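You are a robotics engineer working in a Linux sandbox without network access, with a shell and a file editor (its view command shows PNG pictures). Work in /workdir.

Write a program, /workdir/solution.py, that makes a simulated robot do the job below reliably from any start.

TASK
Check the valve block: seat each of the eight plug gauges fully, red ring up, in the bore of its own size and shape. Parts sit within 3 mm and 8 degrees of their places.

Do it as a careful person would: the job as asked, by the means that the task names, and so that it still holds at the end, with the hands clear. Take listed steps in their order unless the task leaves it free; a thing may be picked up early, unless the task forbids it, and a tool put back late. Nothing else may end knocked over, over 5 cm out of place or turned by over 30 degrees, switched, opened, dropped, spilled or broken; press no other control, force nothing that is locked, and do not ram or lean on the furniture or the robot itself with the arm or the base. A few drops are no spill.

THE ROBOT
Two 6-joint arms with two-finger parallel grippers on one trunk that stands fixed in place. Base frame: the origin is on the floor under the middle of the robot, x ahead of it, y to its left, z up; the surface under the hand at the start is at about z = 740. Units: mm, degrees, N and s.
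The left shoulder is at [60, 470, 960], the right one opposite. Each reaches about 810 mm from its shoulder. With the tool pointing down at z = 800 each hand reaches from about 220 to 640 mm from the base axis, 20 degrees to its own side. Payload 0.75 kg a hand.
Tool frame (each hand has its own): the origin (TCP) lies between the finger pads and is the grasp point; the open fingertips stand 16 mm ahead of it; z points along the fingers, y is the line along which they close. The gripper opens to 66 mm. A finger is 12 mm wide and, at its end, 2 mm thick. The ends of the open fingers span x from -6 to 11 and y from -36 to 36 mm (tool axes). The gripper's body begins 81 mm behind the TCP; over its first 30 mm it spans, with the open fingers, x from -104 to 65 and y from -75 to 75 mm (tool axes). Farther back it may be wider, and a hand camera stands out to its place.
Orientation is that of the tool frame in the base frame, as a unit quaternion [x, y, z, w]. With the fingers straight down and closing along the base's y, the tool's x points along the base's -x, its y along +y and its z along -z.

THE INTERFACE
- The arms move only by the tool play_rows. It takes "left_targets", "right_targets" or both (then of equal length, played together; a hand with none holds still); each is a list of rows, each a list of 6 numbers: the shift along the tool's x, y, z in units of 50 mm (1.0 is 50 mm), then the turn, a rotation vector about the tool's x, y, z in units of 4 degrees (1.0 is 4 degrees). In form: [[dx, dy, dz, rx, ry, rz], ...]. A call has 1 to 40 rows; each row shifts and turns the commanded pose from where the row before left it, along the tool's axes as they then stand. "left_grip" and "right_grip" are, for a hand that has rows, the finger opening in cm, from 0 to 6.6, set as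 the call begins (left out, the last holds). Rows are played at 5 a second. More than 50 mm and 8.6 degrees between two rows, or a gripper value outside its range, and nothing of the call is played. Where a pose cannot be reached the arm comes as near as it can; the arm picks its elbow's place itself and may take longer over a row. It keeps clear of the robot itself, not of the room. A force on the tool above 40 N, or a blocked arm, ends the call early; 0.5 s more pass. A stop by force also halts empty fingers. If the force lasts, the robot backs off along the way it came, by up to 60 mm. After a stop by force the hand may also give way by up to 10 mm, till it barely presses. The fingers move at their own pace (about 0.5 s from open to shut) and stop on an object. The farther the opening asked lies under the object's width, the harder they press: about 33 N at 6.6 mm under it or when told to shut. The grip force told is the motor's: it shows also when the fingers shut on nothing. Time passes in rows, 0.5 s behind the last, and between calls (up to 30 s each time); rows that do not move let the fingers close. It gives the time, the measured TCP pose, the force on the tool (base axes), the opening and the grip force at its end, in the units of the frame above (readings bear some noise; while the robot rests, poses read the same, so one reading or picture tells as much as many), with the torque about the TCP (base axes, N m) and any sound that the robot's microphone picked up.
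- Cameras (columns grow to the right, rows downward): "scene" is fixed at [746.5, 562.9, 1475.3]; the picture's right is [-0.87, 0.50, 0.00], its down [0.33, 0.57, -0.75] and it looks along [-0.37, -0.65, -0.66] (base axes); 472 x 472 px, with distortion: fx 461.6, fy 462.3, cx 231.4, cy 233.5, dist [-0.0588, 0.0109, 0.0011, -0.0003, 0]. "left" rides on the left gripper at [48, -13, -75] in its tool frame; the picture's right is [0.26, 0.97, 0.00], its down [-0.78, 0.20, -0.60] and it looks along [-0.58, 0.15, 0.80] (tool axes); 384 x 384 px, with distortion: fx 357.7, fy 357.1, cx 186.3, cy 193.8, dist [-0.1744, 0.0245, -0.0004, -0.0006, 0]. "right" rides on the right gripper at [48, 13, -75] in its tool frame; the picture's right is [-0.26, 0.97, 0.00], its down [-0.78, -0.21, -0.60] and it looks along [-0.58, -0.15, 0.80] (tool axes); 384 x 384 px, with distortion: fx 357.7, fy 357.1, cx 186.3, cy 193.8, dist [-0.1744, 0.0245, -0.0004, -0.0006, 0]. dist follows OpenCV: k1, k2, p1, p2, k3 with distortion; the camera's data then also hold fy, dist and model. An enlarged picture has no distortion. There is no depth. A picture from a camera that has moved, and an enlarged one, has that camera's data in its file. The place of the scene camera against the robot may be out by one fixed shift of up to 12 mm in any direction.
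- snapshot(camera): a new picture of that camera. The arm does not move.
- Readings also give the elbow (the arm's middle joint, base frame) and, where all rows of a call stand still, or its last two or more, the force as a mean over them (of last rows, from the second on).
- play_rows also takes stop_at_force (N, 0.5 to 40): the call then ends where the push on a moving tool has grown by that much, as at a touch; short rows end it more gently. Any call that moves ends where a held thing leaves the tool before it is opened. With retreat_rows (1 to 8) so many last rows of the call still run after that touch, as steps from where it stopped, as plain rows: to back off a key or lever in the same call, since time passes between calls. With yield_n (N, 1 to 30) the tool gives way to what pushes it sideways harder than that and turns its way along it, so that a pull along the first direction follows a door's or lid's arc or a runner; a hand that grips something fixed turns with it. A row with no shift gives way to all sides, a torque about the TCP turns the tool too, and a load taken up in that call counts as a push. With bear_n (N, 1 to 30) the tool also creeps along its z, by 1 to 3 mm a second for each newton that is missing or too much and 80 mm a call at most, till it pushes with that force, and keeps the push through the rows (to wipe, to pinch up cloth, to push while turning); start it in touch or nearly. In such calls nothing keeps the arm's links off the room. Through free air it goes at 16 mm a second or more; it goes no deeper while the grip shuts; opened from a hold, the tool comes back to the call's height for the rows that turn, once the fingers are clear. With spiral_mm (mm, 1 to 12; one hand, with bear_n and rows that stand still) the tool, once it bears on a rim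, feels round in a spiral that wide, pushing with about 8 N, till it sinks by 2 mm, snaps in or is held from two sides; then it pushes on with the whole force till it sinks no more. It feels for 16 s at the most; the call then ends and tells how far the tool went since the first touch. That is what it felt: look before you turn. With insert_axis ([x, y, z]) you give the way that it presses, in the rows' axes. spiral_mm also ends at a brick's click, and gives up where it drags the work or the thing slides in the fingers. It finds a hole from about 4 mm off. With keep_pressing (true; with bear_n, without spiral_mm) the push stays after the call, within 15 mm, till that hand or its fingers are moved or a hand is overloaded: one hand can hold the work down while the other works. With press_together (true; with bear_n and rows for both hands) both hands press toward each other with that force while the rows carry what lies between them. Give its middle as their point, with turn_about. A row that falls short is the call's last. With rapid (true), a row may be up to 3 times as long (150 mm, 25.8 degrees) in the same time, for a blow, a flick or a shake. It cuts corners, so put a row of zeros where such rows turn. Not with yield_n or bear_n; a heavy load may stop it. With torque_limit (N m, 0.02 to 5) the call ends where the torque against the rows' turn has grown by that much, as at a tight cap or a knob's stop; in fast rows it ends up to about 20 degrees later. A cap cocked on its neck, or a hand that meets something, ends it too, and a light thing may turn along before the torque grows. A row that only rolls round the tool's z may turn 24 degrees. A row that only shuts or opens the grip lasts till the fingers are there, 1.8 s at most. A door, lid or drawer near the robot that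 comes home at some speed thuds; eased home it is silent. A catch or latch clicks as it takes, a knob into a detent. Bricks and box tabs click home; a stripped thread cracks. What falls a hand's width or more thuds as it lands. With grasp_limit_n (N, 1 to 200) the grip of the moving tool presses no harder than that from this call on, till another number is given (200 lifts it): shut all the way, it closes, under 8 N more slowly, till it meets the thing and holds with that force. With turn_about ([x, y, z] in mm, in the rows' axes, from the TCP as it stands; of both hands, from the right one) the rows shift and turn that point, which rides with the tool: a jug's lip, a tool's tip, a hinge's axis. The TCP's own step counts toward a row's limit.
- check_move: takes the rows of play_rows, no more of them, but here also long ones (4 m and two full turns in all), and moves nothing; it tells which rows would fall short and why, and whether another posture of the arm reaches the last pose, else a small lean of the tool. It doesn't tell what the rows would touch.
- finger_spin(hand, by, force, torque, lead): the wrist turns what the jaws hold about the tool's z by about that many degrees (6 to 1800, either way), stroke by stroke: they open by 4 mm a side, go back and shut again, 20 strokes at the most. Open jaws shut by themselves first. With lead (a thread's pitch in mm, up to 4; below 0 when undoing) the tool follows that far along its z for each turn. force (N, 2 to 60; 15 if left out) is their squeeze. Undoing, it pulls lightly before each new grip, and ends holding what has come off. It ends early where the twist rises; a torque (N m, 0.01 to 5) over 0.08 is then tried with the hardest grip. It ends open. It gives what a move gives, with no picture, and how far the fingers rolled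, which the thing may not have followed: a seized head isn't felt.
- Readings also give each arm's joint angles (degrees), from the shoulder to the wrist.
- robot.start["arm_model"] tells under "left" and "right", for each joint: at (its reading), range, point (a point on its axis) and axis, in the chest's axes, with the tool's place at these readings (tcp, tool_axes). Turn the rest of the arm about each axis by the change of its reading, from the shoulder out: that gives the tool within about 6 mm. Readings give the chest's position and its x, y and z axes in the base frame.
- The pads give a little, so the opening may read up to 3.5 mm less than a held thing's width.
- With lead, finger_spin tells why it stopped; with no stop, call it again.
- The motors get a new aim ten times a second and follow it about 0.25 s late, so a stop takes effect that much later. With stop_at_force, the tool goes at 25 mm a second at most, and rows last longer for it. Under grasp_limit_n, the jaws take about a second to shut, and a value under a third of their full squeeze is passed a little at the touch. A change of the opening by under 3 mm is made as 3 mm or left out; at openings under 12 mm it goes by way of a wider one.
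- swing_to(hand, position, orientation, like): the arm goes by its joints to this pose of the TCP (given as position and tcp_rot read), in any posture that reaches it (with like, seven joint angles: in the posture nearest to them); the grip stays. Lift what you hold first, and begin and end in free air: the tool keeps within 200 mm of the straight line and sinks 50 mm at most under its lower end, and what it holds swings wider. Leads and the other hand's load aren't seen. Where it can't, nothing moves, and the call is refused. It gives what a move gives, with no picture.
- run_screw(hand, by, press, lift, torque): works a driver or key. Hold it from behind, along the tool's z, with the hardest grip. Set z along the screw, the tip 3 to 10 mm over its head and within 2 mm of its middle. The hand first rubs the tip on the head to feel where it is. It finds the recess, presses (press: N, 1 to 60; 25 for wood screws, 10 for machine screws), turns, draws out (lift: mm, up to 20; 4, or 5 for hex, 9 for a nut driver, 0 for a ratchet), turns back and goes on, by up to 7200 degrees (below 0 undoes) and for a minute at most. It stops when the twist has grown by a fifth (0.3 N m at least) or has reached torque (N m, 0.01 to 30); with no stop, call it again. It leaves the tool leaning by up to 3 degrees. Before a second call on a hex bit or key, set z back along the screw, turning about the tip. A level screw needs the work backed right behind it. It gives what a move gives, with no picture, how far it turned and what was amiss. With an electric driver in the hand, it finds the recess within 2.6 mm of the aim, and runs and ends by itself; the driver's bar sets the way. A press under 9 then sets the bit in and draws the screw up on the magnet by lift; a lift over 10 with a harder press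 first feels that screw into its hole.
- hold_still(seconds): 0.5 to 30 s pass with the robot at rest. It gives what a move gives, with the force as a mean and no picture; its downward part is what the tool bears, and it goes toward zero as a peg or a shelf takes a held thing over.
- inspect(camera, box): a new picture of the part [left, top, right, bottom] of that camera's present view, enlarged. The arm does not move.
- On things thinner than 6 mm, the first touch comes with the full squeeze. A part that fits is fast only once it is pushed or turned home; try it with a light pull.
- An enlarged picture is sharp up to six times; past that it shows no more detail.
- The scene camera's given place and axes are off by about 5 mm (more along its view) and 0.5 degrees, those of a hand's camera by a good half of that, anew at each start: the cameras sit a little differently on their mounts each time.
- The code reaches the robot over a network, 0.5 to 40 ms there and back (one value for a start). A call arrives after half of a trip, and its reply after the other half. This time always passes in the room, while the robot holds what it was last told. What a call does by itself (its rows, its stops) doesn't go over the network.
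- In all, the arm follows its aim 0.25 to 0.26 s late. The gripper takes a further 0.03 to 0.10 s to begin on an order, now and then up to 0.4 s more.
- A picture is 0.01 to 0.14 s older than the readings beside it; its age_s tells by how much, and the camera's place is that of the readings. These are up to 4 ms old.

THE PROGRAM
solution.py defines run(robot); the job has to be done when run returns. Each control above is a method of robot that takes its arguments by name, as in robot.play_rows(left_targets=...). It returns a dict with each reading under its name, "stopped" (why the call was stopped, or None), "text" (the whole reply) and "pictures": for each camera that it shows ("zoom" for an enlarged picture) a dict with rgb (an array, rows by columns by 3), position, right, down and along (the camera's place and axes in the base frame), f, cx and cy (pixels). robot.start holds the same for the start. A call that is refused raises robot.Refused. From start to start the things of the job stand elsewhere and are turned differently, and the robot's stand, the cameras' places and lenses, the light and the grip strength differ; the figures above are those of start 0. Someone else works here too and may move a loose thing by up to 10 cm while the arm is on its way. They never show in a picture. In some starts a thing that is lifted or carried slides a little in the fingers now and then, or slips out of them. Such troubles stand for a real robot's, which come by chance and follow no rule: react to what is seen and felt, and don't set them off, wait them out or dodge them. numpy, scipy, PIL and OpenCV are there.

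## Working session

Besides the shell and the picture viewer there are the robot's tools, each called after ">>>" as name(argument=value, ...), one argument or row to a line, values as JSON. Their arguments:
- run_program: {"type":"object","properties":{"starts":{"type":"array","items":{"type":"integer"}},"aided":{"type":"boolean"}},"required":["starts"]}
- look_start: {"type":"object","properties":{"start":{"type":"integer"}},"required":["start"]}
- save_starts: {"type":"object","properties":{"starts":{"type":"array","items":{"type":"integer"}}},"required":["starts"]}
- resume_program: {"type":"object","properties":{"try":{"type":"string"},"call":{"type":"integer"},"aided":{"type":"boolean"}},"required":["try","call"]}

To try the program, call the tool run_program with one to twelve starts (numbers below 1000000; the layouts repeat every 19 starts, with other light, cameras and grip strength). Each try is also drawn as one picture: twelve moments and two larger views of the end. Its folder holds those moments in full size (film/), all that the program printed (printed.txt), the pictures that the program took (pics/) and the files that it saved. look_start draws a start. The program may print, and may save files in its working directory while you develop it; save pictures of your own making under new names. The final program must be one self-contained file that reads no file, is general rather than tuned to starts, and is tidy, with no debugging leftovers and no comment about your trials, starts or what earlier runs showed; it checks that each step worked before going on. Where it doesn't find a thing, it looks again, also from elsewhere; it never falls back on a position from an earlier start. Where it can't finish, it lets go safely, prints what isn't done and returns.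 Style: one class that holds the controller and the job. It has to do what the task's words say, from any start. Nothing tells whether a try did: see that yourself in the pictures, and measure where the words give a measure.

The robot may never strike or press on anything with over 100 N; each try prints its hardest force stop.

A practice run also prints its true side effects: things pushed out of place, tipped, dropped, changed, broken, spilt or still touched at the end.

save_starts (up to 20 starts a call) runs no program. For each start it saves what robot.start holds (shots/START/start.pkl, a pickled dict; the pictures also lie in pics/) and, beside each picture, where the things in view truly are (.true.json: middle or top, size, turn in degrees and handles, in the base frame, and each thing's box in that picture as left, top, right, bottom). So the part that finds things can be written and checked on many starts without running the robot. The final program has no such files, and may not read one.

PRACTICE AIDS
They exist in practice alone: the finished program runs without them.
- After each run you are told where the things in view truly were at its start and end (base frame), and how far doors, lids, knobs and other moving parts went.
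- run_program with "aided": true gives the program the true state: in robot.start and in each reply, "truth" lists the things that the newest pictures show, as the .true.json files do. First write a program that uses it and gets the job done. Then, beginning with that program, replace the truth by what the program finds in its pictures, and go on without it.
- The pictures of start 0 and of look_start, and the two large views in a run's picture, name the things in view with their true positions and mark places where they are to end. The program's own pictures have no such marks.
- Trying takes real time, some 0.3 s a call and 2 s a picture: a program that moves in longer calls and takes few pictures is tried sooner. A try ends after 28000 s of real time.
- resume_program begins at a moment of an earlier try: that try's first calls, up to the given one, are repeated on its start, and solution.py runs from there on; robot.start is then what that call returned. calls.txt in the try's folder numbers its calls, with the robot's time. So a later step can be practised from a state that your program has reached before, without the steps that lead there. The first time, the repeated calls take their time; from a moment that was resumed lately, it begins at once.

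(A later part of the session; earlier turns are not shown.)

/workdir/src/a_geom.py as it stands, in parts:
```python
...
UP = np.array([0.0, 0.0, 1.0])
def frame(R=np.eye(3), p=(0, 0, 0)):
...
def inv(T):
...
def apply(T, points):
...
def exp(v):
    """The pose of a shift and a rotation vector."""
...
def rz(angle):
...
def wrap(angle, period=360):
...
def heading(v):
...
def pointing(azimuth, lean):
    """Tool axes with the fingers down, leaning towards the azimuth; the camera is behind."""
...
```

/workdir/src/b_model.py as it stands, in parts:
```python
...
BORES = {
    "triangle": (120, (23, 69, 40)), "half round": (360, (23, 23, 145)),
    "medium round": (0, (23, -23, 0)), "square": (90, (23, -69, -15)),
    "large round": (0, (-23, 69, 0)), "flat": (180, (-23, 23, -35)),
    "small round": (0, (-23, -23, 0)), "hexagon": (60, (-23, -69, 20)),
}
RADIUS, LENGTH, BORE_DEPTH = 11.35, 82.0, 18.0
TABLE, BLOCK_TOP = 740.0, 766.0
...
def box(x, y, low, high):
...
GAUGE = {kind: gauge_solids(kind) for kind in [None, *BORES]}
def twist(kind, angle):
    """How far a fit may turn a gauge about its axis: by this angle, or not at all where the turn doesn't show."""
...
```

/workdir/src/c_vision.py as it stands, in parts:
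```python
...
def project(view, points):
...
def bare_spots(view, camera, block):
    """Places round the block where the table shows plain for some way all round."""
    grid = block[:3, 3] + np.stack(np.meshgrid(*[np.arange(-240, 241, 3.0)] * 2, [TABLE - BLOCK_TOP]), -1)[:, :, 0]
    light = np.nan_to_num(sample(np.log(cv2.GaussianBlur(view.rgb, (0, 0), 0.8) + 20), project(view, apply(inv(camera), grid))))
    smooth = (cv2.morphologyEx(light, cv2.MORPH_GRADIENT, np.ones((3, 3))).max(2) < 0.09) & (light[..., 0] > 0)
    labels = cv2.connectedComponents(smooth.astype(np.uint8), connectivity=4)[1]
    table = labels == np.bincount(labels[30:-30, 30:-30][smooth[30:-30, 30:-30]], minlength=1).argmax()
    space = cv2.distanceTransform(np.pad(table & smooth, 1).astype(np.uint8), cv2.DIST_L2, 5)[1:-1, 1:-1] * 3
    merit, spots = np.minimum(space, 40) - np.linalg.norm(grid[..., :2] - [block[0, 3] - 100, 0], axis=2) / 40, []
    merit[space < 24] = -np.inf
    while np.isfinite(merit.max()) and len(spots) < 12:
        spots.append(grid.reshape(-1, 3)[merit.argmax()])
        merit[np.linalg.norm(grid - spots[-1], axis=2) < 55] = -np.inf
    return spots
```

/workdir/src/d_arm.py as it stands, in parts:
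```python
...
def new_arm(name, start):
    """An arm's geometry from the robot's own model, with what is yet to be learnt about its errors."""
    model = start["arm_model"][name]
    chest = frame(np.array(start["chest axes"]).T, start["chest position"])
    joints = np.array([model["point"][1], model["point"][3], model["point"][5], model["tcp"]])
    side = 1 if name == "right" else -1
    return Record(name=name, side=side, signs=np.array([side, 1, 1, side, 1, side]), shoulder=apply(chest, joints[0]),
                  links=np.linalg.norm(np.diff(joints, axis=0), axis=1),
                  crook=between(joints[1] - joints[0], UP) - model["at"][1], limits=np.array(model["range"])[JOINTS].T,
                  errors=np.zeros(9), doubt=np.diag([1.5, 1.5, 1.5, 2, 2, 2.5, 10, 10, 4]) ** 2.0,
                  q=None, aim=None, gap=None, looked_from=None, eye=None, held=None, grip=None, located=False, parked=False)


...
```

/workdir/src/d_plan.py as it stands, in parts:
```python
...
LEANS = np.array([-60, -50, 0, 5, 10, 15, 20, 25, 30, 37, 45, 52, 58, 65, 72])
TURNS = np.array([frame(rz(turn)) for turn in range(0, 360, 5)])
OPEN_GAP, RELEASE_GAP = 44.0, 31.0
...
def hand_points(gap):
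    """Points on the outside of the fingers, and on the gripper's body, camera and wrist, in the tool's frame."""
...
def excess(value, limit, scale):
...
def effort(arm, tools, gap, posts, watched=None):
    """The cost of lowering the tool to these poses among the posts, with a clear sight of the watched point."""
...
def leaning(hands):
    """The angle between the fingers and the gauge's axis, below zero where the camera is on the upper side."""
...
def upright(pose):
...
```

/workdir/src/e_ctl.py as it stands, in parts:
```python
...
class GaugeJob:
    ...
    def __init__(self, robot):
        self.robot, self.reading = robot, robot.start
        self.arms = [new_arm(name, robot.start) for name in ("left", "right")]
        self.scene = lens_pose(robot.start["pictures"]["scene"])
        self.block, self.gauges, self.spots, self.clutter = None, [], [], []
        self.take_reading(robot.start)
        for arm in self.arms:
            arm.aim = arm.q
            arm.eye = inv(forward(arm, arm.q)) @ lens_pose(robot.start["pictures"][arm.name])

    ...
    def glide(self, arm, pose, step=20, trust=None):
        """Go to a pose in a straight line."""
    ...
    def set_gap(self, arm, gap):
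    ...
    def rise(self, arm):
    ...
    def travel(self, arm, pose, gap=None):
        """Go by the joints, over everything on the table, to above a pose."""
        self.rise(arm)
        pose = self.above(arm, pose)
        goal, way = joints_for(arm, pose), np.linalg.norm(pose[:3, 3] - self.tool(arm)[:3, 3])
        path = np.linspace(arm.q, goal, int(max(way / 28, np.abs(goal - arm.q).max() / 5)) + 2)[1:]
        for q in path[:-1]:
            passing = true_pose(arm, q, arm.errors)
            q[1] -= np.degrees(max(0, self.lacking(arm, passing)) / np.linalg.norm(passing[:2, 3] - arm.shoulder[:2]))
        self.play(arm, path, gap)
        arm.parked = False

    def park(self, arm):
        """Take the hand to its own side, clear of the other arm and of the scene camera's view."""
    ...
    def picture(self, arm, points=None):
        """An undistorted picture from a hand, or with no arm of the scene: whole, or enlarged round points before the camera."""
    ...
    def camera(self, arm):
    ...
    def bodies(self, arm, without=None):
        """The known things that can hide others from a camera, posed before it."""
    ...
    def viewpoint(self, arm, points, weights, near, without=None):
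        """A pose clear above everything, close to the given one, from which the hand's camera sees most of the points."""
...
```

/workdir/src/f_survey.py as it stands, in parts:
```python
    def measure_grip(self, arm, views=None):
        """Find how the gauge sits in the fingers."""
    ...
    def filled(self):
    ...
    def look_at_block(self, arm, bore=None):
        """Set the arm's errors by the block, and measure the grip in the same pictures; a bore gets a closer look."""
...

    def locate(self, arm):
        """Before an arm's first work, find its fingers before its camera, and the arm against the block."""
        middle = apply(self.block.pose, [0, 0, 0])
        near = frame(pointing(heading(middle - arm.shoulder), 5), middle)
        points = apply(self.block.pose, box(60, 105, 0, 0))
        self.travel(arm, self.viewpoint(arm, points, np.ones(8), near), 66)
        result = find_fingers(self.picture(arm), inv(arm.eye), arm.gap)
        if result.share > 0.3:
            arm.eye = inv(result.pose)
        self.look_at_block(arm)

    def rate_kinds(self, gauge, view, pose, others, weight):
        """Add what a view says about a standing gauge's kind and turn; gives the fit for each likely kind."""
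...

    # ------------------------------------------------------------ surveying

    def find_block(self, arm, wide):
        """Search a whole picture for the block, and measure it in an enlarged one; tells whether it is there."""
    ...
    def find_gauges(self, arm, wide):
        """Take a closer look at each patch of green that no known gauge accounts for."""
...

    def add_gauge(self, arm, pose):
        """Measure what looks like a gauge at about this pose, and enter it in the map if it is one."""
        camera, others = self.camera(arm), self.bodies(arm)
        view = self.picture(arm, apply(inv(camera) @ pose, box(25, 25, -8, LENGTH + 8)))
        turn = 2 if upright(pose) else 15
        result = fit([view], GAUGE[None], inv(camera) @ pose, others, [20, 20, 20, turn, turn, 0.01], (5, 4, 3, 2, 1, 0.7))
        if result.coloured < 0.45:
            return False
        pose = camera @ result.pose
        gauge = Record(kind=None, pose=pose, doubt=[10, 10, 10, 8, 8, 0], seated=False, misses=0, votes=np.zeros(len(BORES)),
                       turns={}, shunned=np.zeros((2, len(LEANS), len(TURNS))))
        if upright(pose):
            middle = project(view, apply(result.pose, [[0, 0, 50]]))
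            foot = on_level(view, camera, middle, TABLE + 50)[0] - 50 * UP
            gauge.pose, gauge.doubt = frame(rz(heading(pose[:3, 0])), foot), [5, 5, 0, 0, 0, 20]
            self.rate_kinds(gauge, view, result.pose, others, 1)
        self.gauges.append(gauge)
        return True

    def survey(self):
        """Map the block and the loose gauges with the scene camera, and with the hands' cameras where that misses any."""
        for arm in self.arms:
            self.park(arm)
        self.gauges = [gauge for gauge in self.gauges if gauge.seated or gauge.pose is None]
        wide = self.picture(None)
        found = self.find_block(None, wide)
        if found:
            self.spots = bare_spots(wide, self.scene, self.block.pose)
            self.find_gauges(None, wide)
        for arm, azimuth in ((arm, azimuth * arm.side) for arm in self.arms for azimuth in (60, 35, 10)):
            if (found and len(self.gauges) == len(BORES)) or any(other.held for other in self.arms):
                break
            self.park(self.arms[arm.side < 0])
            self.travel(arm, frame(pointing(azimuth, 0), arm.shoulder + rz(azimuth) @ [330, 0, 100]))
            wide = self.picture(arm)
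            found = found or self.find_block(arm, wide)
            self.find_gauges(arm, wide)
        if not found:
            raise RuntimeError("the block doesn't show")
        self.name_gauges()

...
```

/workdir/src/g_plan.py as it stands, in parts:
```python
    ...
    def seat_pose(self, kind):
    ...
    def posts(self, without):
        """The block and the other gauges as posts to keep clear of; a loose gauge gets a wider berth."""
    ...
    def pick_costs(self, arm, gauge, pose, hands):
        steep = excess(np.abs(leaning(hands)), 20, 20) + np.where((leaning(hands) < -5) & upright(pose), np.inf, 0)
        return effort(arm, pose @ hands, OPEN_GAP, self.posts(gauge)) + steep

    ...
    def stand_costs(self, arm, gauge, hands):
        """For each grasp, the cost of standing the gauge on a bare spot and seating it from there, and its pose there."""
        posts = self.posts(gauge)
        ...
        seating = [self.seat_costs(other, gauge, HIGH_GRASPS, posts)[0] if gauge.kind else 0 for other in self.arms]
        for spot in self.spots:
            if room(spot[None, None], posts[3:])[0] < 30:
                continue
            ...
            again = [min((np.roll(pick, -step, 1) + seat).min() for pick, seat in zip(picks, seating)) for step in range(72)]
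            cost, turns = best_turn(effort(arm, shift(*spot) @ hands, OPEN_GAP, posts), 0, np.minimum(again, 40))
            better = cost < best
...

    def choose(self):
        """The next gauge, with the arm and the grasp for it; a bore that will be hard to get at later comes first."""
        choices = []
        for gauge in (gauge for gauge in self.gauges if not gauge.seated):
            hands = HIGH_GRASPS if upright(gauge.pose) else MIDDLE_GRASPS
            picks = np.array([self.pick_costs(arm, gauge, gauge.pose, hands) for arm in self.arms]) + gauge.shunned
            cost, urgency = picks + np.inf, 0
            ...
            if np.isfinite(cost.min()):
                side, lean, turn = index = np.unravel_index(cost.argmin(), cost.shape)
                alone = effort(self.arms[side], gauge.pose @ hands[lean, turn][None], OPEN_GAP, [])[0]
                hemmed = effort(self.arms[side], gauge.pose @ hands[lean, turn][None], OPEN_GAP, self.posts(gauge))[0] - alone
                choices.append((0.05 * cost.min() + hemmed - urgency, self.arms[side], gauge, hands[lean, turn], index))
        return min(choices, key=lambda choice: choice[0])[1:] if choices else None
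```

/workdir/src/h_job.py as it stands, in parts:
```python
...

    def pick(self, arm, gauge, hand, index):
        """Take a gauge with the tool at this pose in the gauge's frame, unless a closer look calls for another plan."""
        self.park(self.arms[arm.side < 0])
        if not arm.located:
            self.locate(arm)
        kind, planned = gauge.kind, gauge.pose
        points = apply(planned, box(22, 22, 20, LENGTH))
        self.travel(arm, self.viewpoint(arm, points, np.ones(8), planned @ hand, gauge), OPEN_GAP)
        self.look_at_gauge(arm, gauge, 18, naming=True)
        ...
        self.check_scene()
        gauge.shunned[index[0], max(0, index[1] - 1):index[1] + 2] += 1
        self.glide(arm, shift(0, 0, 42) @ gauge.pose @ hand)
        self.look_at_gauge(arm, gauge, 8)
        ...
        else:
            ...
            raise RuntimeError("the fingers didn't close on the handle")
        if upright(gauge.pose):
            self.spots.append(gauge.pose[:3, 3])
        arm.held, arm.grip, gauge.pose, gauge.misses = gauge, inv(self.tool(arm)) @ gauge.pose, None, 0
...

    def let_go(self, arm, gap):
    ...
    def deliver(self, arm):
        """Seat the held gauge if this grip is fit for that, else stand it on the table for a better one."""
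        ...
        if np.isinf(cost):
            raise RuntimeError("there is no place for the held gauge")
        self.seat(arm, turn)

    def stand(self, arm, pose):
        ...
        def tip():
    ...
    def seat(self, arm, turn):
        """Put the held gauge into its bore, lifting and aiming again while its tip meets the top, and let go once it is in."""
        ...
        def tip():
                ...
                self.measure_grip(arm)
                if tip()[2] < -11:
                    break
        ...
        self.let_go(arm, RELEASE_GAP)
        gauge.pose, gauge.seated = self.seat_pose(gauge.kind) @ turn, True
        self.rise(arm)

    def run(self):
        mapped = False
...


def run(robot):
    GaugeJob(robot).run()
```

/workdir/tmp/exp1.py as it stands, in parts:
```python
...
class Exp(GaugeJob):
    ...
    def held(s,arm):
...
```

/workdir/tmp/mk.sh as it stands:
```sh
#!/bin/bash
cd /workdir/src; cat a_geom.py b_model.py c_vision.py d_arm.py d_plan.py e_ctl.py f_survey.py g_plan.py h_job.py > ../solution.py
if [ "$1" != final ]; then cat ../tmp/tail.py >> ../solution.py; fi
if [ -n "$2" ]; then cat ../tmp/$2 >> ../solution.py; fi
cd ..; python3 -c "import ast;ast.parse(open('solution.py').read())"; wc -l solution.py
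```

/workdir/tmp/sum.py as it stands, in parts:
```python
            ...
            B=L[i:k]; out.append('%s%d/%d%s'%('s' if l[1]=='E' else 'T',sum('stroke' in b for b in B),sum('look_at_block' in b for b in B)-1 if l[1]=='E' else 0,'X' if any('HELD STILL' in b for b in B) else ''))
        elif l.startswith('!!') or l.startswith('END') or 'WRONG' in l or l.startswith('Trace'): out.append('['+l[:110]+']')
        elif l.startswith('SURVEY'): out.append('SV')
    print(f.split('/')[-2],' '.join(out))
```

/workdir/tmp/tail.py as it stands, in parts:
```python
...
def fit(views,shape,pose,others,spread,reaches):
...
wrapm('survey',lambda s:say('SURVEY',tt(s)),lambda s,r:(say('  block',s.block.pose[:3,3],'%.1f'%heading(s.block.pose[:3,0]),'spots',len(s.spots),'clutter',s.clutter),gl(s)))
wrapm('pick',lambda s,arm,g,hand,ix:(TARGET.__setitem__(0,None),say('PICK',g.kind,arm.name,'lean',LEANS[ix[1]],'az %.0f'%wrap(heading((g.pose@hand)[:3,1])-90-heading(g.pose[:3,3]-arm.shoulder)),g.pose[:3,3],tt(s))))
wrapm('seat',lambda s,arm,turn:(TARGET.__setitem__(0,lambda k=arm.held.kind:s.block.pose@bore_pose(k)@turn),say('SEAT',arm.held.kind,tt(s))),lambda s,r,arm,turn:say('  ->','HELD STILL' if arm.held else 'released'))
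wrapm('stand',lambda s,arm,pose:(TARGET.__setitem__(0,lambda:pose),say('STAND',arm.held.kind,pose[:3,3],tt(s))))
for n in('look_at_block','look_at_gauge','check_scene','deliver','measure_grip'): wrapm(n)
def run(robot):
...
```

```bash
cd /workdir; cp -r src tmp/src_v1; cat > tmp/ed.py <<'E'
def sub(f,a,b,n=1):
    p='/workdir/src/'+f; s=open(p).read(); assert s.count(a)>=1,(f,a)
    if n==1: assert s.count(a)==1,(f,a,s.count(a))
    open(p,'w').write(s.replace(a,b))
def between(f,a,b,new):
    p='/workdir/src/'+f; s=open(p).read(); i=s.index(a); j=s.index(b,i) if b else len(s)
    open(p,'w').write(s[:i]+new+s[j:])
E
cd tmp; python3 - <<'E'
from ed import *
# spots with a cost
sub('c_vision.py','''    """Places round the block where the table shows plain for some way all round."""''','''    """Places round the block where the table shows plain for some way all round, each with a cost for being tight."""''')
sub('c_vision.py','''        spots.append(grid.reshape(-1, 3)[merit.argmax()])
        merit[np.linalg.norm(grid - spots[-1], axis=2) < 55] = -np.inf''','''        spot, width = grid.reshape(-1, 3)[merit.argmax()], space.flat[merit.argmax()]
        spots.append((spot, max(0, 40 - width) / 8))
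        merit[np.linalg.norm(grid - spot, axis=2) < 55] = -np.inf''')
sub('g_plan.py','''        for spot in self.spots:
            if room''','''        for spot, tightness in self.spots:
            if room''')
sub('g_plan.py','''posts), 0, np.minimum(again, 40))''','''posts), 0, np.minimum(again, 40) + tightness)''')
sub('h_job.py','''            self.spots.append(gauge.pose[:3, 3])''','''            self.spots.append((gauge.pose[:3, 3], 1.0))''')
sub('h_job.py','''        if upright(gauge.pose):
            self.spots''','''        arm.failed.pop()
        if upright(gauge.pose) and not gauge.doubt[2]:
            self.spots''')
# failed grasps
sub('d_arm.py','''held=None, grip=None, located=False, parked=False)''','''held=None, grip=None,
                  located=False, parked=False, failed=[])''')
sub('f_survey.py','''                       turns={}, shunned=np.zeros((2, len(LEANS), len(TURNS))))''','''                       turns={})''')
sub('g_plan.py','''        steep = excess(np.abs(leaning(hands)), 20, 20) + np.where((leaning(hands) < -5) & upright(pose), np.inf, 0)
        return effort(arm, pose @ hands, OPEN_GAP, self.posts(gauge)) + steep''','''        """For each grasp, the cost of taking the gauge at this pose with it; one like a grasp that has failed costs more."""
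        tools, lean = pose @ hands, leaning(hands)
        cost = effort(arm, tools, OPEN_GAP, self.posts(gauge)) + excess(np.abs(lean), 20, 20)
        for failed in arm.failed:
            cost += 4 * np.exp(-np.square((tools - failed)[..., :3, :] / [0.7, 0.7, 0.7, 25]).sum((-2, -1)))
        return cost + np.where((lean < -5) & upright(pose), np.inf, 0)''')
sub('g_plan.py',''' for arm in self.arms]) + gauge.shunned''',''' for arm in self.arms])''')
sub('g_plan.py','''side, lean, turn = index = np''','''side, lean, turn = np''')
sub('g_plan.py',''', hands[lean, turn], index))''',''', hands[lean, turn]))''')
sub('h_job.py','''gauge, hand, index):''','''gauge, hand):''')
sub('h_job.py','''        kind, planned = gauge.kind, gauge.pose
''','''        kind, planned = gauge.kind, gauge.pose
        arm.failed.append(planned @ hand)
''')
sub('h_job.py','''> 12:
            return
''','''> 12:
            arm.failed.pop()
            return
''')
sub('h_job.py','''        gauge.shunned[index[0], max(0, index[1] - 1):index[1] + 2] += 1
''','')
sub('h_job.py','''        self.rise(arm)
        self.measure_grip(arm)
        hands''','''        self.rise(arm)
        if gauge.misses > 3:
            return self.lay_down(arm)
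        self.measure_grip(arm)
        hands''')
sub('h_job.py','''            raise RuntimeError("there is no place for the held gauge")
        self.seat(arm, turn)
''','''            return self.lay_down(arm)
        self.seat(arm, turn)

    def lay_down(self, arm):
        """Lower the held gauge to a bare spot, upright or level, and let go of it there."""
        lean, tools = wrap(leaning(inv(arm.grip)), 90), []
        points = np.vstack([hand_points(arm.gap)[0], apply(arm.grip, box(9, 9, 0, LENGTH))])
        for spot, _ in self.spots:
            axes = pointing(heading(spot - arm.shoulder), lean)
            tools.append(frame(axes, spot - (points @ axes[2]).min() * UP))
        tool = tools[effort(arm, np.array(tools), OPEN_GAP, self.posts(arm.held)).argmin()]
        self.travel(arm, tool)
        self.glide(arm, tool, 6)
        self.let_go(arm, OPEN_GAP)
        self.survey()
''')
sub('h_job.py','''        gauge.pose, gauge.seated = self.seat_pose(gauge.kind) @ turn, True
        self.rise(arm)
''','''        gauge.pose = self.seat_pose(gauge.kind) @ turn
        gauge.seated = self.sits(arm, gauge)
        self.rise(arm)
        if not gauge.seated:
            raise RuntimeError("the gauge isn't down in its bore")
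''')
sub('h_job.py','if tip()[2] < -11:','if tip()[2] < 4 - BORE_DEPTH:')
between('h_job.py','    def run(self):','def run(robot)','''    # ------------------------------------------------------------ the whole job

    def holder(self):
        return next((arm for arm in self.arms if arm.held), None)

    def begin(self):
        self.survey()
        for arm in self.arms:
            self.locate(arm)

    def recover(self):
        """After a setback, note a gauge that is gone from the fingers, and map the table anew."""
        arm = self.holder()
        if arm:
            arm.held.misses += 1
            self.set_gap(arm, 0)
            if arm.gap < 15:
                self.let_go(arm, OPEN_GAP)
        self.survey()

    def advance(self):
        """Do the next step; gives True once even a new survey shows nothing more that can be done."""
        if self.holder():
            return self.deliver(self.holder())
        choice = self.choose()
        if not choice:
            self.survey()
            choice = self.choose()
        return self.pick(*choice) if choice else True

    def finish(self):
        """Put down what is still held and take the hands away."""
        if self.holder():
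            self.lay_down(self.holder())
        for arm in self.arms:
            self.park(arm)
        return True

    def repeat(self, step, limit):
        """Go on with a step until it tells that it is through, with a recovery after each setback."""
        now = step
        for _ in range(limit):
            try:
                if now():
                    return
                now = step
            except (RuntimeError, self.robot.Refused) as setback:
                print("Looking again:", setback)
                self.setbacks, now = self.setbacks + 1, self.recover

    def run(self):
        self.repeat(self.begin, 1)
        self.repeat(self.advance, 100)
        self.repeat(self.finish, 5)
        missing = [kind for kind in BORES if kind not in self.filled()]
        print("Not seated: " + ", ".join(missing) if missing else "All eight gauges are seated.")


''')
sub('e_ctl.py','''self.spots, self.clutter = None, [], [], []''','''self.spots, self.clutter, self.setbacks = None, [], [], [], 0''')
sub('g_plan.py','''        choices = []
''','''        choices = []
''')
sub('f_survey.py','''        middle = apply(self.block.pose, [0, 0, 0])
        near = frame(pointing(heading(middle - arm.shoulder), 5), middle)
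        points = apply(self.block.pose, box(60, 105, 0, 0))
        self.travel(arm, self.viewpoint(arm, points, np.ones(8), near), 66)
''','''        self.park(self.arms[arm.side < 0])
        self.overlook(arm)
''')
sub('f_survey.py','''    def locate(self, arm):''','''    def overlook(self, arm):
        """Take the open hand to where the whole block shows, from a somewhat different side after each setback."""
        middle = self.block.pose[:3, 3]
        near = frame(pointing(heading(middle - arm.shoulder) + 25 * wrap(self.setbacks, 3), 5), middle)
        self.travel(arm, self.viewpoint(arm, apply(self.block.pose, box(60, 105, 0, 0)), np.ones(8), near), 66)

    def locate(self, arm):''')
sub('f_survey.py','''    # ------------------------------------------------------------ surveying
''','''    def sits(self, arm, gauge):
        """Whether a camera shows the gauge fully down in its bore."""
        pose = inv(self.camera(arm)) @ gauge.pose
        view = self.picture(arm, apply(pose, box(18, 18, BORE_DEPTH, LENGTH + 10)))
        spread = [0.7, 0.7, 5, 0.3, 0.3, twist(gauge.kind, 2)]
        result = fit([view], GAUGE[gauge.kind], pose, self.bodies(arm, gauge), spread, (3, 2, 1.2, 0.7))
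        return result.coloured > 0.4 and (inv(pose) @ result.pose)[2, 3] < 3

    # ------------------------------------------------------------ surveying

    def check_seated(self):
        """Drop from the map each seated gauge that neither the scene camera nor a closer look finds in its bore."""
        doubtful = [gauge for gauge in self.gauges if gauge.seated and not self.sits(None, gauge)]
        if doubtful and not self.holder():
            arm = min(self.arms, key=lambda arm: np.linalg.norm(arm.shoulder - self.block.pose[:3, 3]))
            self.overlook(arm)
            self.look_at_block(arm)
            for gauge in doubtful:
                gauge.seated = self.sits(arm, gauge)
            self.gauges = [gauge for gauge in self.gauges if gauge.seated]
            self.park(arm)
''')
sub('f_survey.py','''            self.spots = bare_spots(wide, self.scene, self.block.pose)
''','''            self.spots = bare_spots(wide, self.scene, self.block.pose) or self.spots
            self.check_seated()
''')
sub('f_survey.py','''or any(other.held for other in self.arms):''','''or self.holder():''')
sub('f_survey.py','''rz(azimuth) @ [330, 0, 100]))''','''rz(azimuth) @ [330, 0, 100]), 66)''')
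between('f_survey.py','''            middle = project(view, apply(result.pose, [[0, 0, 50]]))''','''            self.rate_kinds(gauge, view, result.pose, others, 1)''','''            foot = self.footing(camera[:3, 3], apply(pose, 50 * UP))
            gauge.pose, gauge.doubt = frame(rz(heading(pose[:3, 0])), foot), [5, 5, 0 if foot[2] == TABLE else 8, 0, 0, 20]
''')
sub('f_survey.py','''    def add_gauge(self''','''    def footing(self, eye, handle):
        """The foot of an upright gauge whose handle shows at this point: in a bore, on the block or on the table."""
        def foot(height):
            return np.r_[(eye + (handle - eye) * (height + 50 - eye[2]) / (handle - eye)[2])[:2], height]

        def on_block(point):
            return (np.abs(apply(inv(self.block.pose), point)[:2]) < [46, 92]).all()

        feet = [foot(BLOCK_TOP - BORE_DEPTH)]
        if all(np.linalg.norm(self.seat_pose(kind)[:3, 3] - feet[0]) > 5 for kind in BORES):
            feet = [foot(height) for height in (TABLE, BLOCK_TOP) if on_block(foot(height)) == (height == BLOCK_TOP)]
        return min(feet or [foot(BLOCK_TOP - 9)], key=lambda point: abs(point[2] + 50 - handle[2]))

    def add_gauge(self''')
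sub('f_survey.py','''            found = found or self.find_block(arm, wide)
            self.find_gauges(arm, wide)''','''            found = found or self.find_block(arm, wide)
            if found:
                self.find_gauges(arm, wide)''')
E
sed -i 's/lambda s,arm,g,hand,ix:/lambda s,arm,g,hand:/; s/LEANS\[ix\[1\]\]/"%.0f"%leaning(hand)/' tail.py
sed -i "s/for n in('look_at_block'/wrapm('lay_down',lambda s,arm:say('LAY',arm.held.kind,tt(s)))\nfor n in('look_at_block'/" tail.py
sed -i "s/elif l.startswith('SURVEY')/elif l.startswith('LAY'): out.append('LAY')\n        elif l.startswith('SURVEY')/; s/out.append('\['+l\[:110\]+'\]')/out.append('[SLIP]' if 'left the tool' in l else '['+l[:110]+']')/" sum.py
cd ..; tmp/mk.sh dev
```

```text
1424 solution.py
```

```bash
cd /workdir/tmp; python3 - <<'E'
from ed import *
sub('h_job.py','''        for arm in self.arms:
            self.locate(arm)
''','''        for arm in self.arms:
            self.locate(arm)
        return True
''')
sub('h_job.py','''        if not arm.located:
            self.locate(arm)
''','''        self.locate(arm)
''')
sub('h_job.py','self.repeat(self.begin, 1)','self.repeat(self.begin, 6)')
sub('f_survey.py','''        self.park(self.arms[arm.side < 0])
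        self.overlook(arm)
        result = find''','''        if arm.located:
            return
        self.park(self.arms[arm.side < 0])
        self.overlook(arm)
        result = find''')
E
cd ..; tmp/mk.sh dev
```

```text
1426 solution.py
```

>>> run_program(
  starts=[1,3,4,6,8,9],
  aided=true,
)

```text
start 1: the program ran to its end; ended at 336 s after 266 calls; force stops 0; side effects: none; picture: runs/025_start1/film.png
truly, at the start (base frame, mm): square plug gauge middle [324.0, 149.0, 781.0], turned 176.0 degrees; small round plug gauge middle [363.0, -57.0, 781.0], turned -34.0 degrees; triangle plug gauge middle [522.0, 135.0, 781.0], turned -133.0 degrees; large round plug gauge middle [308.0, -77.0, 781.0], turned 4.0 degrees; medium round plug gauge middle [325.0, -230.0, 781.0], turned -98.0 degrees; flat plug gauge middle [632.0, -201.0, 781.0], turned -19.0 degrees; hexagon plug gauge middle [588.0, -128.0, 781.0], turned -162.0 degrees; half round plug gauge middle [323.0, -134.0, 781.0], turned 18.0 degrees; valve block middle [448.0, -112.0, 753.0], turned -90.0 degrees; gauge holder middle [458.0, -267.0, 748.0], turned -90.0 degrees; gauge holder middle [458.0, 43.0, 748.0], turned -90.0 degrees; brown mailer right inner wall middle [390.0, 270.0, 741.0], turned to 0.0 degrees (shut 90.0, open 0.0); brown mailer right wall top middle [390.0, 297.0, 741.0], turned to 0.0 degrees (shut 90.0, open 0.0); brown mailer right front ear middle [314.0, 330.0, 741.0], turned to -0.0 degrees (shut 90.0, open 0.0); brown mailer right outer wall middle [390.0, 325.0, 741.0], turned to -0.0 degrees (shut 90.0, open 0.0); gauge block case middle [553.0, 228.0, 752.0], turned -4.0 degrees
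truly, at the end (base frame, mm): square plug gauge middle [324.0, 149.0, 781.0], turned 176.0 degrees; small round plug gauge middle [363.0, -57.0, 781.0], turned -34.0 degrees; triangle plug gauge middle [471.0, -43.0, 789.0], turned -170.0 degrees; large round plug gauge middle [308.0, -77.0, 781.0], turned 4.0 degrees; medium round plug gauge middle [324.0, -230.0, 781.0], turned -103.0 degrees; flat plug gauge middle [425.0, -89.0, 789.0], turned -35.0 degrees; hexagon plug gauge middle [588.0, -128.0, 781.0], turned -162.0 degrees; half round plug gauge middle [471.0, -89.0, 789.0], turned 55.0 degrees; gauge holder middle [458.0, -267.0, 748.0], turned -90.0 degrees; valve block middle [448.0, -112.0, 753.0], turned -90.0 degrees; brown mailer front wall middle [313.0, 438.0, 741.0], turned to 0.0 degrees (shut 90.0, open 0.0); brown mailer middle [390.0, 438.0, 741.0], turned -90.0 degrees; gauge holder middle [458.0, 43.0, 748.0], turned -90.0 degrees; brown mailer back wall middle [467.0, 438.0, 741.0], turned to -0.0 degrees (shut 90.0, open 0.0); brown mailer right front ear middle [314.0, 330.0, 741.0], turned to -0.0 degrees (shut 90.0, open 0.0); brown mailer right outer wall middle [390.0, 325.0, 741.0], turned to -0.0 degrees (shut 90.0, open 0.0)
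truly, parts that move: brown mailer right inner wall turns from 90 (shut) to 0 (open) degrees: 0 at the start, 0 to 0 on the way, 0 at the end; brown mailer right wall top turns from 90 (shut) to 0 (open) degrees: 0 at the start, 0 to 0 on the way, 0 at the end; brown mailer right front ear turns from 90 (shut) to 0 (open) degrees: -0 at the start, -0 to -0 on the way, -0 at the end; brown mailer right outer wall turns from 90 (shut) to 0 (open) degrees: -0 at the start, -0 to -0 on the way, -0 at the end; brown mailer front wall turns from 90 (shut) to 0 (open) degrees: 0 at the start, 0 to 0 on the way, 0 at the end; brown mailer back wall turns from 90 (shut) to 0 (open) degrees: -0 at the start, -0 to -0 on the way, -0 at the end; brown mailer lid turns from 90 (shut) to 0 (open) degrees: -0 at the start, -0 to -0 on the way, -0 at the end; brown mailer right back ear turns from 90 (shut) to 0 (open) degrees: 0 at the start, 0 to 0 on the way, 0 at the end
gers
Looking again: the gauge has left the fingers
Looking again: the gauge has left the fingers
Looking again: the gauge has left the fingers
Looking again: the gauge has left the fingers
Looking again: the gauge has left the fingers
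Looking again: the gauge has left the fingers
Looking again: the gauge has left the fingers
Looking again: the gauge has left the fingers
Looking again: the gauge has left the fingers
Looking again: the gauge has left the fingers
Looking again: the gauge has left the fingers
Looking again: the gauge has left the fingers
Looking again: the gauge has left the fingers
Looking again: the gauge has left the fingers
Looking again: the gauge has left the fingers
Looking again: the gauge has left the fingers
Looking again: the gauge has left the fingers
Looking again: the gauge has left the fingers
Looking again: the gauge has left the fingers
Looking again: the gauge has left the fingers
Looking again: the gauge has left the fingers
Looking again: the gauge has left the fingers
Looking again: the gauge has left the fingers
Looking again: the gauge has left the fingers
Looking again: the gauge has left the fingers
Looking again: the gauge has left the fingers
Looking again: the gauge has left the fingers
Looking again: the gauge has left the fingers
Looking again: the gauge has left the fingers
Looking again: the gauge has left the fingers
Looking again: the gauge has left the fingers
Looking again: the gauge has left the fingers
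Looking again: the gauge has left the fingers
Looking again: the gauge has left the fingers
Looking again: the gauge has left the fingers
Looking again: the gauge has left the fingers
Looking again: the gauge has left the fingers
Looking again: the gauge has left the fingers
Looking again: the gauge has left the fingers
Looking again: the gauge has left the fingers
Looking again: the gauge has left the fingers
Looking again: the gauge has left the fingers
Looking again: the gauge has left the fingers
Looking again: the gauge has left the fingers
Looking again: the gauge has left the fingers
Looking again: the gauge has left the fingers
Looking again: the gauge has left the fingers
Looking again: the gauge has left the fingers
Looking again: the gauge has left the fingers
Looking again: the gauge has left the fingers
Looking again: the gauge has left the fingers
Looking again: the gauge has left the fingers
Not seated: medium round, square, large round, small round, hexagon
END t=336 c=266 pictures 99 cpu 10

start 3: the program ran to its end; ended at 436 s after 398 calls; force stops 0; side effects: none; picture: runs/025_start3/film.png
truly, at the start (base frame, mm): square plug gauge middle [488.0, 127.0, 781.0], turned -151.0 degrees; small round plug gauge middle [649.0, -124.0, 781.0], turned -15.0 degrees; triangle plug gauge middle [301.0, -97.0, 781.0], turned -109.0 degrees; large round plug gauge middle [562.0, -164.0, 781.0], turned 12.0 degrees; medium round plug gauge middle [328.0, -327.0, 781.0], turned -97.0 degrees; flat plug gauge middle [502.0, -81.0, 781.0], turned -65.0 degrees; hexagon plug gauge middle [491.0, -335.0, 781.0], turned 52.0 degrees; half round plug gauge middle [511.0, -200.0, 781.0], turned -137.0 degrees; gauge holder middle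 [408.0, 43.0, 748.0], turned -90.0 degrees; valve block middle [398.0, -112.0, 753.0], turned -90.0 degrees; gauge holder middle [408.0, -267.0, 748.0], turned -90.0 degrees; gauge block case middle [503.0, 228.0, 752.0], turned -4.0 degrees; brown mailer right inner wall middle [340.0, 270.0, 741.0], turned to 0.0 degrees (shut 90.0, open 0.0); brown mailer right wall top middle [340.0, 297.0, 741.0], turned to 0.0 degrees (shut 90.0, open 0.0); brown mailer right outer wall middle [340.0, 325.0, 741.0], turned to -0.0 degrees (shut 90.0, open 0.0); brown mailer right back ear middle [416.0, 330.0, 741.0], turned to 0.0 degrees (shut 90.0, open 0.0)
truly, at the end (base frame, mm): square plug gauge middle [421.0, -181.0, 789.0], turned -150.0 degrees; small round plug gauge middle [375.0, -135.0, 789.0], turned 15.0 degrees; triangle plug gauge middle [421.0, -43.0, 789.0], turned 71.0 degrees; large round plug gauge middle [375.0, -43.0, 789.0], turned 38.0 degrees; medium round plug gauge middle [421.0, -135.0, 789.0], turned -176.0 degrees; flat plug gauge middle [375.0, -89.0, 789.0], turned -35.0 degrees; hexagon plug gauge middle [375.0, -181.0, 789.0], turned 110.0 degrees; half round plug gauge middle [421.0, -89.0, 789.0], turned 55.0 degrees; brown mailer front wall middle [263.0, 438.0, 741.0], turned to 0.0 degrees (shut 90.0, open 0.0); brown mailer middle [340.0, 438.0, 741.0], turned -90.0 degrees; brown mailer back wall middle [417.0, 438.0, 741.0], turned to -0.0 degrees (shut 90.0, open 0.0); brown mailer right front ear middle [264.0, 330.0, 741.0], turned to -0.0 degrees (shut 90.0, open 0.0); brown mailer right outer wall middle [340.0, 325.0, 741.0], turned to -0.0 degrees (shut 90.0, open 0.0); brown mailer right back ear middle [416.0, 330.0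, 741.0], turned to 0.0 degrees (shut 90.0, open 0.0); brown mailer right wall top middle [340.0, 297.0, 741.0], turned to 0.0 degrees (shut 90.0, open 0.0); gauge holder middle [408.0, -267.0, 748.0], turned -90.0 degrees
truly, parts that move: brown mailer right inner wall turns from 90 (shut) to 0 (open) degrees: 0 at the start, 0 to 0 on the way, 0 at the end; brown mailer right wall top turns from 90 (shut) to 0 (open) degrees: 0 at the start, 0 to 0 on the way, 0 at the end; brown mailer right outer wall turns from 90 (shut) to 0 (open) degrees: -0 at the start, -0 to -0 on the way, -0 at the end; brown mailer right back ear turns from 90 (shut) to 0 (open) degrees: 0 at the start, 0 to 0 on the way, 0 at the end; brown mailer front wall turns from 90 (shut) to 0 (open) degrees: 0 at the start, 0 to 0 on the way, 0 at the end; brown mailer back wall turns from 90 (shut) to 0 (open) degrees: -0 at the start, -0 to -0 on the way, -0 at the end; brown mailer right front ear turns from 90 (shut) to 0 (open) degrees: -0 at the start, -0 to -0 on the way, -0 at the end
All eight gauges are seated.
END t=436 c=398 pictures 216 cpu 29

start 4: the program ran to its end; ended at 406 s after 420 calls; force stops 0; side effects: none; picture: runs/025_start4/film.png
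truly, at the start (base frame, mm): square plug gauge middle [357.0, 288.0, 781.0], turned -26.0 degrees; small round plug gauge middle [419.0, 269.0, 781.0], turned -18.0 degrees; triangle plug gauge middle [523.0, 55.0, 781.0], turned 15.0 degrees; large round plug gauge middle [292.0, 270.0, 781.0], turned -113.0 degrees; medium round plug gauge middle [339.0, -183.0, 781.0], turned 39.0 degrees; flat plug gauge middle [238.0, -29.0, 781.0], turned -138.0 degrees; hexagon plug gauge middle [524.0, -50.0, 781.0], turned -12.0 degrees; half round plug gauge middle [597.0, 91.0, 781.0], turned 102.0 degrees; gauge holder middle [408.0, 193.0, 748.0], turned -90.0 degrees; gauge holder middle [408.0, -117.0, 748.0], turned -90.0 degrees; valve block middle [398.0, 38.0, 753.0], turned -90.0 degrees; gauge block case middle [503.0, 378.0, 752.0], turned -4.0 degrees; brown mailer right inner wall middle [340.0, 420.0, 741.0], turned to 0.0 degrees (shut 90.0, open 0.0); brown mailer right wall top middle [340.0, 447.0, 741.0], turned to 0.0 degrees (shut 90.0, open 0.0); brown mailer right outer wall middle [340.0, 475.0, 741.0], turned to -0.0 degrees (shut 90.0, open 0.0); brown mailer right back ear middle [415.0, 481.0, 741.0], turned to 0.0 degrees (shut 90.0, open 0.0)
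truly, at the end (base frame, mm): square plug gauge middle [421.0, -31.0, 789.0], turned -60.0 degrees; small round plug gauge middle [375.0, 15.0, 789.0], turned -48.0 degrees; triangle plug gauge middle [421.0, 107.0, 789.0], turned -50.0 degrees; large round plug gauge middle [375.0, 107.0, 789.0], turned -24.0 degrees; medium round plug gauge middle [421.0, 15.0, 789.0], turned 56.0 degrees; flat plug gauge middle [375.0, 61.0, 789.0], turned -35.0 degrees; hexagon plug gauge middle [375.0, -31.0, 789.0], turned -11.0 degrees; half round plug gauge middle [421.0, 61.0, 789.0], turned 55.0 degrees; brown mailer middle [340.0, 588.0, 741.0], turned -90.0 degrees; brown mailer front wall middle [263.0, 588.0, 741.0], turned to 0.0 degrees (shut 90.0, open 0.0); brown mailer right front ear middle [264.0, 481.0, 741.0], turned to -0.0 degrees (shut 90.0, open 0.0); brown mailer right outer wall middle [340.0, 475.0, 741.0], turned to -0.0 degrees (shut 90.0, open 0.0); brown mailer back wall middle [417.0, 588.0, 741.0], turned to -0.0 degrees (shut 90.0, open 0.0); brown mailer left front ear middle [264.0, 696.0, 741.0], turned to -0.0 degrees (shut 90.0, open 0.0); brown mailer right wall top middle [340.0, 447.0, 741.0], turned to 0.0 degrees (shut 90.0, open 0.0); brown mailer left outer wall middle [340.0, 701.0, 741.0], turned to -0.0 degrees (shut 90.0, open 0.0)
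truly, parts that move: brown mailer right inner wall turns from 90 (shut) to 0 (open) degrees: 0 at the start, 0 to 0 on the way, 0 at the end; brown mailer right wall top turns from 90 (shut) to 0 (open) degrees: 0 at the start, 0 to 0 on the way, 0 at the end; brown mailer right outer wall turns from 90 (shut) to 0 (open) degrees: -0 at the start, -0 to -0 on the way, -0 at the end; brown mailer right back ear turns from 90 (shut) to 0 (open) degrees: 0 at the start, 0 to 0 on the way, 0 at the end; brown mailer front wall turns from 90 (shut) to 0 (open) degrees: 0 at the start, 0 to 0 on the way, 0 at the end; brown mailer right front ear turns from 90 (shut) to 0 (open) degrees: -0 at the start, -0 to -0 on the way, -0 at the end; brown mailer back wall turns from 90 (shut) to 0 (open) degrees: -0 at the start, -0 to -0 on the way, -0 at the end; brown mailer left front ear turns from 90 (shut) to 0 (open) degrees: -0 at the start, -0 to -0 on the way, -0 at the end
All eight gauges are seated.
END t=406 c=420 pictures 232 cpu 20

start 6: the program ran to its end; ended at 525 s after 541 calls; force stops 0; side effects: none; picture: runs/025_start6/film.png
truly, at the start (base frame, mm): square plug gauge middle [345.0, 117.0, 781.0], turned 77.0 degrees; small round plug gauge middle [584.0, 15.0, 781.0], turned -7.0 degrees; triangle plug gauge middle [388.0, 166.0, 781.0], turned 116.0 degrees; large round plug gauge middle [365.0, 60.0, 781.0], turned -157.0 degrees; medium round plug gauge middle [393.0, 4.0, 781.0], turned 92.0 degrees; flat plug gauge middle [701.0, -222.0, 781.0], turned 105.0 degrees; hexagon plug gauge middle [541.0, -280.0, 781.0], turned 58.0 degrees; half round plug gauge middle [643.0, -84.0, 781.0], turned 115.0 degrees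; gauge holder middle [508.0, -217.0, 748.0], turned -90.0 degrees; valve block middle [498.0, -62.0, 753.0], turned -90.0 degrees; gauge holder middle [508.0, 93.0, 748.0], turned -90.0 degrees; brown mailer right inner wall middle [440.0, 320.0, 741.0], turned to 0.0 degrees (shut 90.0, open 0.0); brown mailer right front ear middle [364.0, 380.0, 741.0], turned to -0.0 degrees (shut 90.0, open 0.0); brown mailer right wall top middle [440.0, 347.0, 741.0], turned to 0.0 degrees (shut 90.0, open 0.0)
truly, at the end (base frame, mm): square plug gauge middle [521.0, -131.0, 789.0], turned 30.0 degrees; small round plug gauge middle [475.0, -85.0, 789.0], turned 3.0 degrees; triangle plug gauge middle [521.0, 7.0, 789.0], turned -170.0 degrees; large round plug gauge middle [475.0, 7.0, 789.0], turned -146.0 degrees; medium round plug gauge middle [521.0, -85.0, 789.0], turned 77.0 degrees; flat plug gauge middle [475.0, -39.0, 789.0], turned 145.0 degrees; hexagon plug gauge middle [475.0, -131.0, 789.0], turned 50.0 degrees; half round plug gauge middle [521.0, -39.0, 789.0], turned 55.0 degrees; brown mailer front wall middle [363.0, 488.0, 741.0], turned to 0.0 degrees (shut 90.0, open 0.0); brown mailer middle [440.0, 488.0, 741.0], turned -90.0 degrees; brown mailer right front ear middle [364.0, 380.0, 741.0], turned to -0.0 degrees (shut 90.0, open 0.0); brown mailer right outer wall middle [440.0, 375.0, 741.0], turned to -0.0 degrees (shut 90.0, open 0.0); brown mailer right wall top middle [440.0, 347.0, 741.0], turned to 0.0 degrees (shut 90.0, open 0.0); brown mailer right inner wall middle [440.0, 320.0, 741.0], turned to 0.0 degrees (shut 90.0, open 0.0); brown mailer lid middle [592.0, 488.0, 741.0], turned to -0.0 degrees (shut 90.0, open 0.0); brown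 mailer right lid wing middle [594.0, 393.0, 741.0], turned to 0.0 degrees (shut 90.0, open 0.0)
truly, parts that move: brown mailer right inner wall turns from 90 (shut) to 0 (open) degrees: 0 at the start, 0 to 0 on the way, 0 at the end; brown mailer right front ear turns from 90 (shut) to 0 (open) degrees: -0 at the start, -0 to -0 on the way, -0 at the end; brown mailer right wall top turns from 90 (shut) to 0 (open) degrees: 0 at the start, 0 to 0 on the way, 0 at the end; brown mailer front wall turns from 90 (shut) to 0 (open) degrees: 0 at the start, 0 to 0 on the way, 0 at the end; brown mailer right outer wall turns from 90 (shut) to 0 (open) degrees: -0 at the start, -0 to -0 on the way, -0 at the end; brown mailer lid turns from 90 (shut) to 0 (open) degrees: -0 at the start, -0 to -0 on the way, -0 at the end; brown mailer right lid wing turns from 90 (shut) to 0 (open) degrees: 0 at the start, 0 to 0 on the way, 0 at the end; brown mailer left outer wall turns from 90 (shut) to 0 (open) degrees: -0 at the start, -0 to -0 on the way, -0 at the end
All eight gauges are seated.
END t=524 c=541 pictures 296 cpu 27

start 8: the program ran to its end; ended at 519 s after 537 calls; force stops 0; side effects: none; picture: runs/025_start8/film.png
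truly, at the start (base frame, mm): square plug gauge middle [253.0, 36.0, 781.0], turned 41.0 degrees; small round plug gauge middle [629.0, 159.0, 781.0], turned -69.0 degrees; triangle plug gauge middle [425.0, 291.0, 781.0], turned -68.0 degrees; large round plug gauge middle [317.0, 134.0, 781.0], turned -165.0 degrees; medium round plug gauge middle [303.0, -163.0, 781.0], turned 61.0 degrees; flat plug gauge middle [629.0, 22.0, 781.0], turned -94.0 degrees; hexagon plug gauge middle [306.0, -38.0, 781.0], turned 158.0 degrees; half round plug gauge middle [557.0, -149.0, 781.0], turned 40.0 degrees; gauge holder middle [408.0, 193.0, 748.0], turned -90.0 degrees; gauge block case middle [503.0, 378.0, 752.0], turned -4.0 degrees; brown mailer right inner wall middle [340.0, 420.0, 741.0], turned to 0.0 degrees (shut 90.0, open 0.0); valve block middle [398.0, 38.0, 753.0], turned -90.0 degrees; brown mailer right wall top middle [340.0, 447.0, 741.0], turned to 0.0 degrees (shut 90.0, open 0.0); brown mailer right outer wall middle [340.0, 475.0, 741.0], turned to -0.0 degrees (shut 90.0, open 0.0); brown mailer right back ear middle [416.0, 480.0, 741.0], turned to 0.0 degrees (shut 90.0, open 0.0); gauge holder middle [408.0, -117.0, 748.0], turned -90.0 degrees
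truly, at the end (base frame, mm): square plug gauge middle [421.0, -31.0, 789.0], turned 30.0 degrees; small round plug gauge middle [375.0, 15.0, 789.0], turned -99.0 degrees; triangle plug gauge middle [421.0, 107.0, 789.0], turned -170.0 degrees; large round plug gauge middle [375.0, 107.0, 789.0], turned 80.0 degrees; medium round plug gauge middle [421.0, 15.0, 789.0], turned 64.0 degrees; flat plug gauge middle [375.0, 61.0, 789.0], turned 145.0 degrees; hexagon plug gauge middle [375.0, -31.0, 789.0], turned -71.0 degrees; half round plug gauge middle [421.0, 61.0, 789.0], turned 55.0 degrees; brown mailer front wall middle [263.0, 588.0, 741.0], turned to 0.0 degrees (shut 90.0, open 0.0); brown mailer middle [340.0, 588.0, 741.0], turned -90.0 degrees; brown mailer right front ear middle [264.0, 480.0, 741.0], turned to -0.0 degrees (shut 90.0, open 0.0); brown mailer right outer wall middle [340.0, 475.0, 741.0], turned to -0.0 degrees (shut 90.0, open 0.0); brown mailer right wall top middle [340.0, 447.0, 741.0], turned to 0.0 degrees (shut 90.0, open 0.0); brown mailer back wall middle [417.0, 588.0, 741.0], turned to -0.0 degrees (shut 90.0, open 0.0); brown mailer left front ear middle [264.0, 696.0, 741.0], turned to -0.0 degrees (shut 90.0, open 0.0); brown mailer left outer wall middle [340.0, 701.0, 741.0], turned to -0.0 degrees (shut 90.0, open 0.0)
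truly, parts that move: brown mailer right inner wall turns from 90 (shut) to 0 (open) degrees: 0 at the start, 0 to 0 on the way, 0 at the end; brown mailer right wall top turns from 90 (shut) to 0 (open) degrees: 0 at the start, 0 to 0 on the way, 0 at the end; brown mailer right outer wall turns from 90 (shut) to 0 (open) degrees: -0 at the start, -0 to -0 on the way, -0 at the end; brown mailer right back ear turns from 90 (shut) to 0 (open) degrees: 0 at the start, 0 to 0 on the way, 0 at the end; brown mailer front wall turns from 90 (shut) to 0 (open) degrees: 0 at the start, 0 to 0 on the way, 0 at the end; brown mailer right front ear turns from 90 (shut) to 0 (open) degrees: -0 at the start, -0 to -0 on the way, -0 at the end; brown mailer back wall turns from 90 (shut) to 0 (open) degrees: -0 at the start, -0 to -0 on the way, -0 at the end; brown mailer left front ear turns from 90 (shut) to 0 (open) degrees: -0 at the start, -0 to -0 on the way, -0 at the end
Looking again: the block isn't where it was
Looking again: the block isn't where it was
All eight gauges are seated.
END t=518 c=537 pictures 307 cpu 30

start 9: the program ran to its end; ended at 434 s after 410 calls; force stops 0; side effects: none; picture: runs/025_start9/film.png
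truly, at the start (base frame, mm): square plug gauge middle [541.0, -179.0, 781.0], turned 133.0 degrees; small round plug gauge middle [332.0, -22.0, 781.0], turned -43.0 degrees; triangle plug gauge middle [523.0, 130.0, 781.0], turned 95.0 degrees; large round plug gauge middle [374.0, 125.0, 781.0], turned -53.0 degrees; medium round plug gauge middle [297.0, -199.0, 781.0], turned -117.0 degrees; flat plug gauge middle [318.0, -332.0, 781.0], turned 0.0 degrees; hexagon plug gauge middle [652.0, -128.0, 781.0], turned -112.0 degrees; half round plug gauge middle [325.0, -70.0, 781.0], turned 115.0 degrees; valve block middle [448.0, -112.0, 753.0], turned -90.0 degrees; gauge holder middle [458.0, -267.0, 748.0], turned -90.0 degrees; gauge holder middle [458.0, 43.0, 748.0], turned -90.0 degrees; brown mailer right inner wall middle [390.0, 270.0, 741.0], turned to 0.0 degrees (shut 90.0, open 0.0); brown mailer right wall top middle [390.0, 297.0, 741.0], turned to 0.0 degrees (shut 90.0, open 0.0); brown mailer right front ear middle [314.0, 330.0, 741.0], turned to -0.0 degrees (shut 90.0, open 0.0); brown mailer right outer wall middle [390.0, 325.0, 741.0], turned to -0.0 degrees (shut 90.0, open 0.0); gauge block case middle [553.0, 228.0, 752.0], turned -4.0 degrees
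truly, at the end (base frame, mm): square plug gauge middle [471.0, -181.0, 789.0], turned 120.0 degrees; small round plug gauge middle [425.0, -135.0, 789.0], turned -58.0 degrees; triangle plug gauge middle [471.0, -43.0, 789.0], turned 70.0 degrees; large round plug gauge middle [425.0, -43.0, 789.0], turned -64.0 degrees; medium round plug gauge middle [471.0, -135.0, 789.0], turned -121.0 degrees; flat plug gauge middle [425.0, -89.0, 789.0], turned 145.0 degrees; hexagon plug gauge middle [425.0, -181.0, 789.0], turned -70.0 degrees; half round plug gauge middle [471.0, -89.0, 789.0], turned 55.0 degrees; brown mailer left front ear middle [314.0, 546.0, 741.0], turned to -0.0 degrees (shut 90.0, open 0.0); brown mailer left wall top middle [390.0, 579.0, 741.0], turned to 0.0 degrees (shut 90.0, open 0.0); brown mailer left outer wall middle [390.0, 551.0, 741.0], turned to -0.0 degrees (shut 90.0, open 0.0); brown mailer left inner wall middle [390.0, 606.0, 741.0], turned to 0.0 degrees (shut 90.0, open 0.0); brown mailer front wall middle [313.0, 438.0, 741.0], turned to 0.0 degrees (shut 90.0, open 0.0); brown mailer middle [390.0, 438.0, 741.0], turned -90.0 degrees; brown mailer left back ear middle [466.0, 546.0, 741.0], turned to 0.0 degrees (shut 90.0, open 0.0); brown mailer back wall middle [467.0, 438.0, 741.0], turned to -0.0 degrees (shut 90.0, open 0.0)
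truly, parts that move: brown mailer right inner wall turns from 90 (shut) to 0 (open) degrees: 0 at the start, 0 to 0 on the way, 0 at the end; brown mailer right wall top turns from 90 (shut) to 0 (open) degrees: 0 at the start, 0 to 0 on the way, 0 at the end; brown mailer right front ear turns from 90 (shut) to 0 (open) degrees: -0 at the start, -0 to -0 on the way, -0 at the end; brown mailer right outer wall turns from 90 (shut) to 0 (open) degrees: -0 at the start, -0 to -0 on the way, -0 at the end; brown mailer left front ear turns from 90 (shut) to 0 (open) degrees: -0 at the start, -0 to -0 on the way, -0 at the end; brown mailer left wall top turns from 90 (shut) to 0 (open) degrees: 0 at the start, 0 to 0 on the way, 0 at the end; brown mailer left outer wall turns from 90 (shut) to 0 (open) degrees: -0 at the start, -0 to -0 on the way, -0 at the end; brown mailer left inner wall turns from 90 (shut) to 0 (open) degrees: 0 at the start, 0 to 0 on the way, 0 at the end
All eight gauges are seated.
END t=434 c=410 pictures 219 cpu 24
```

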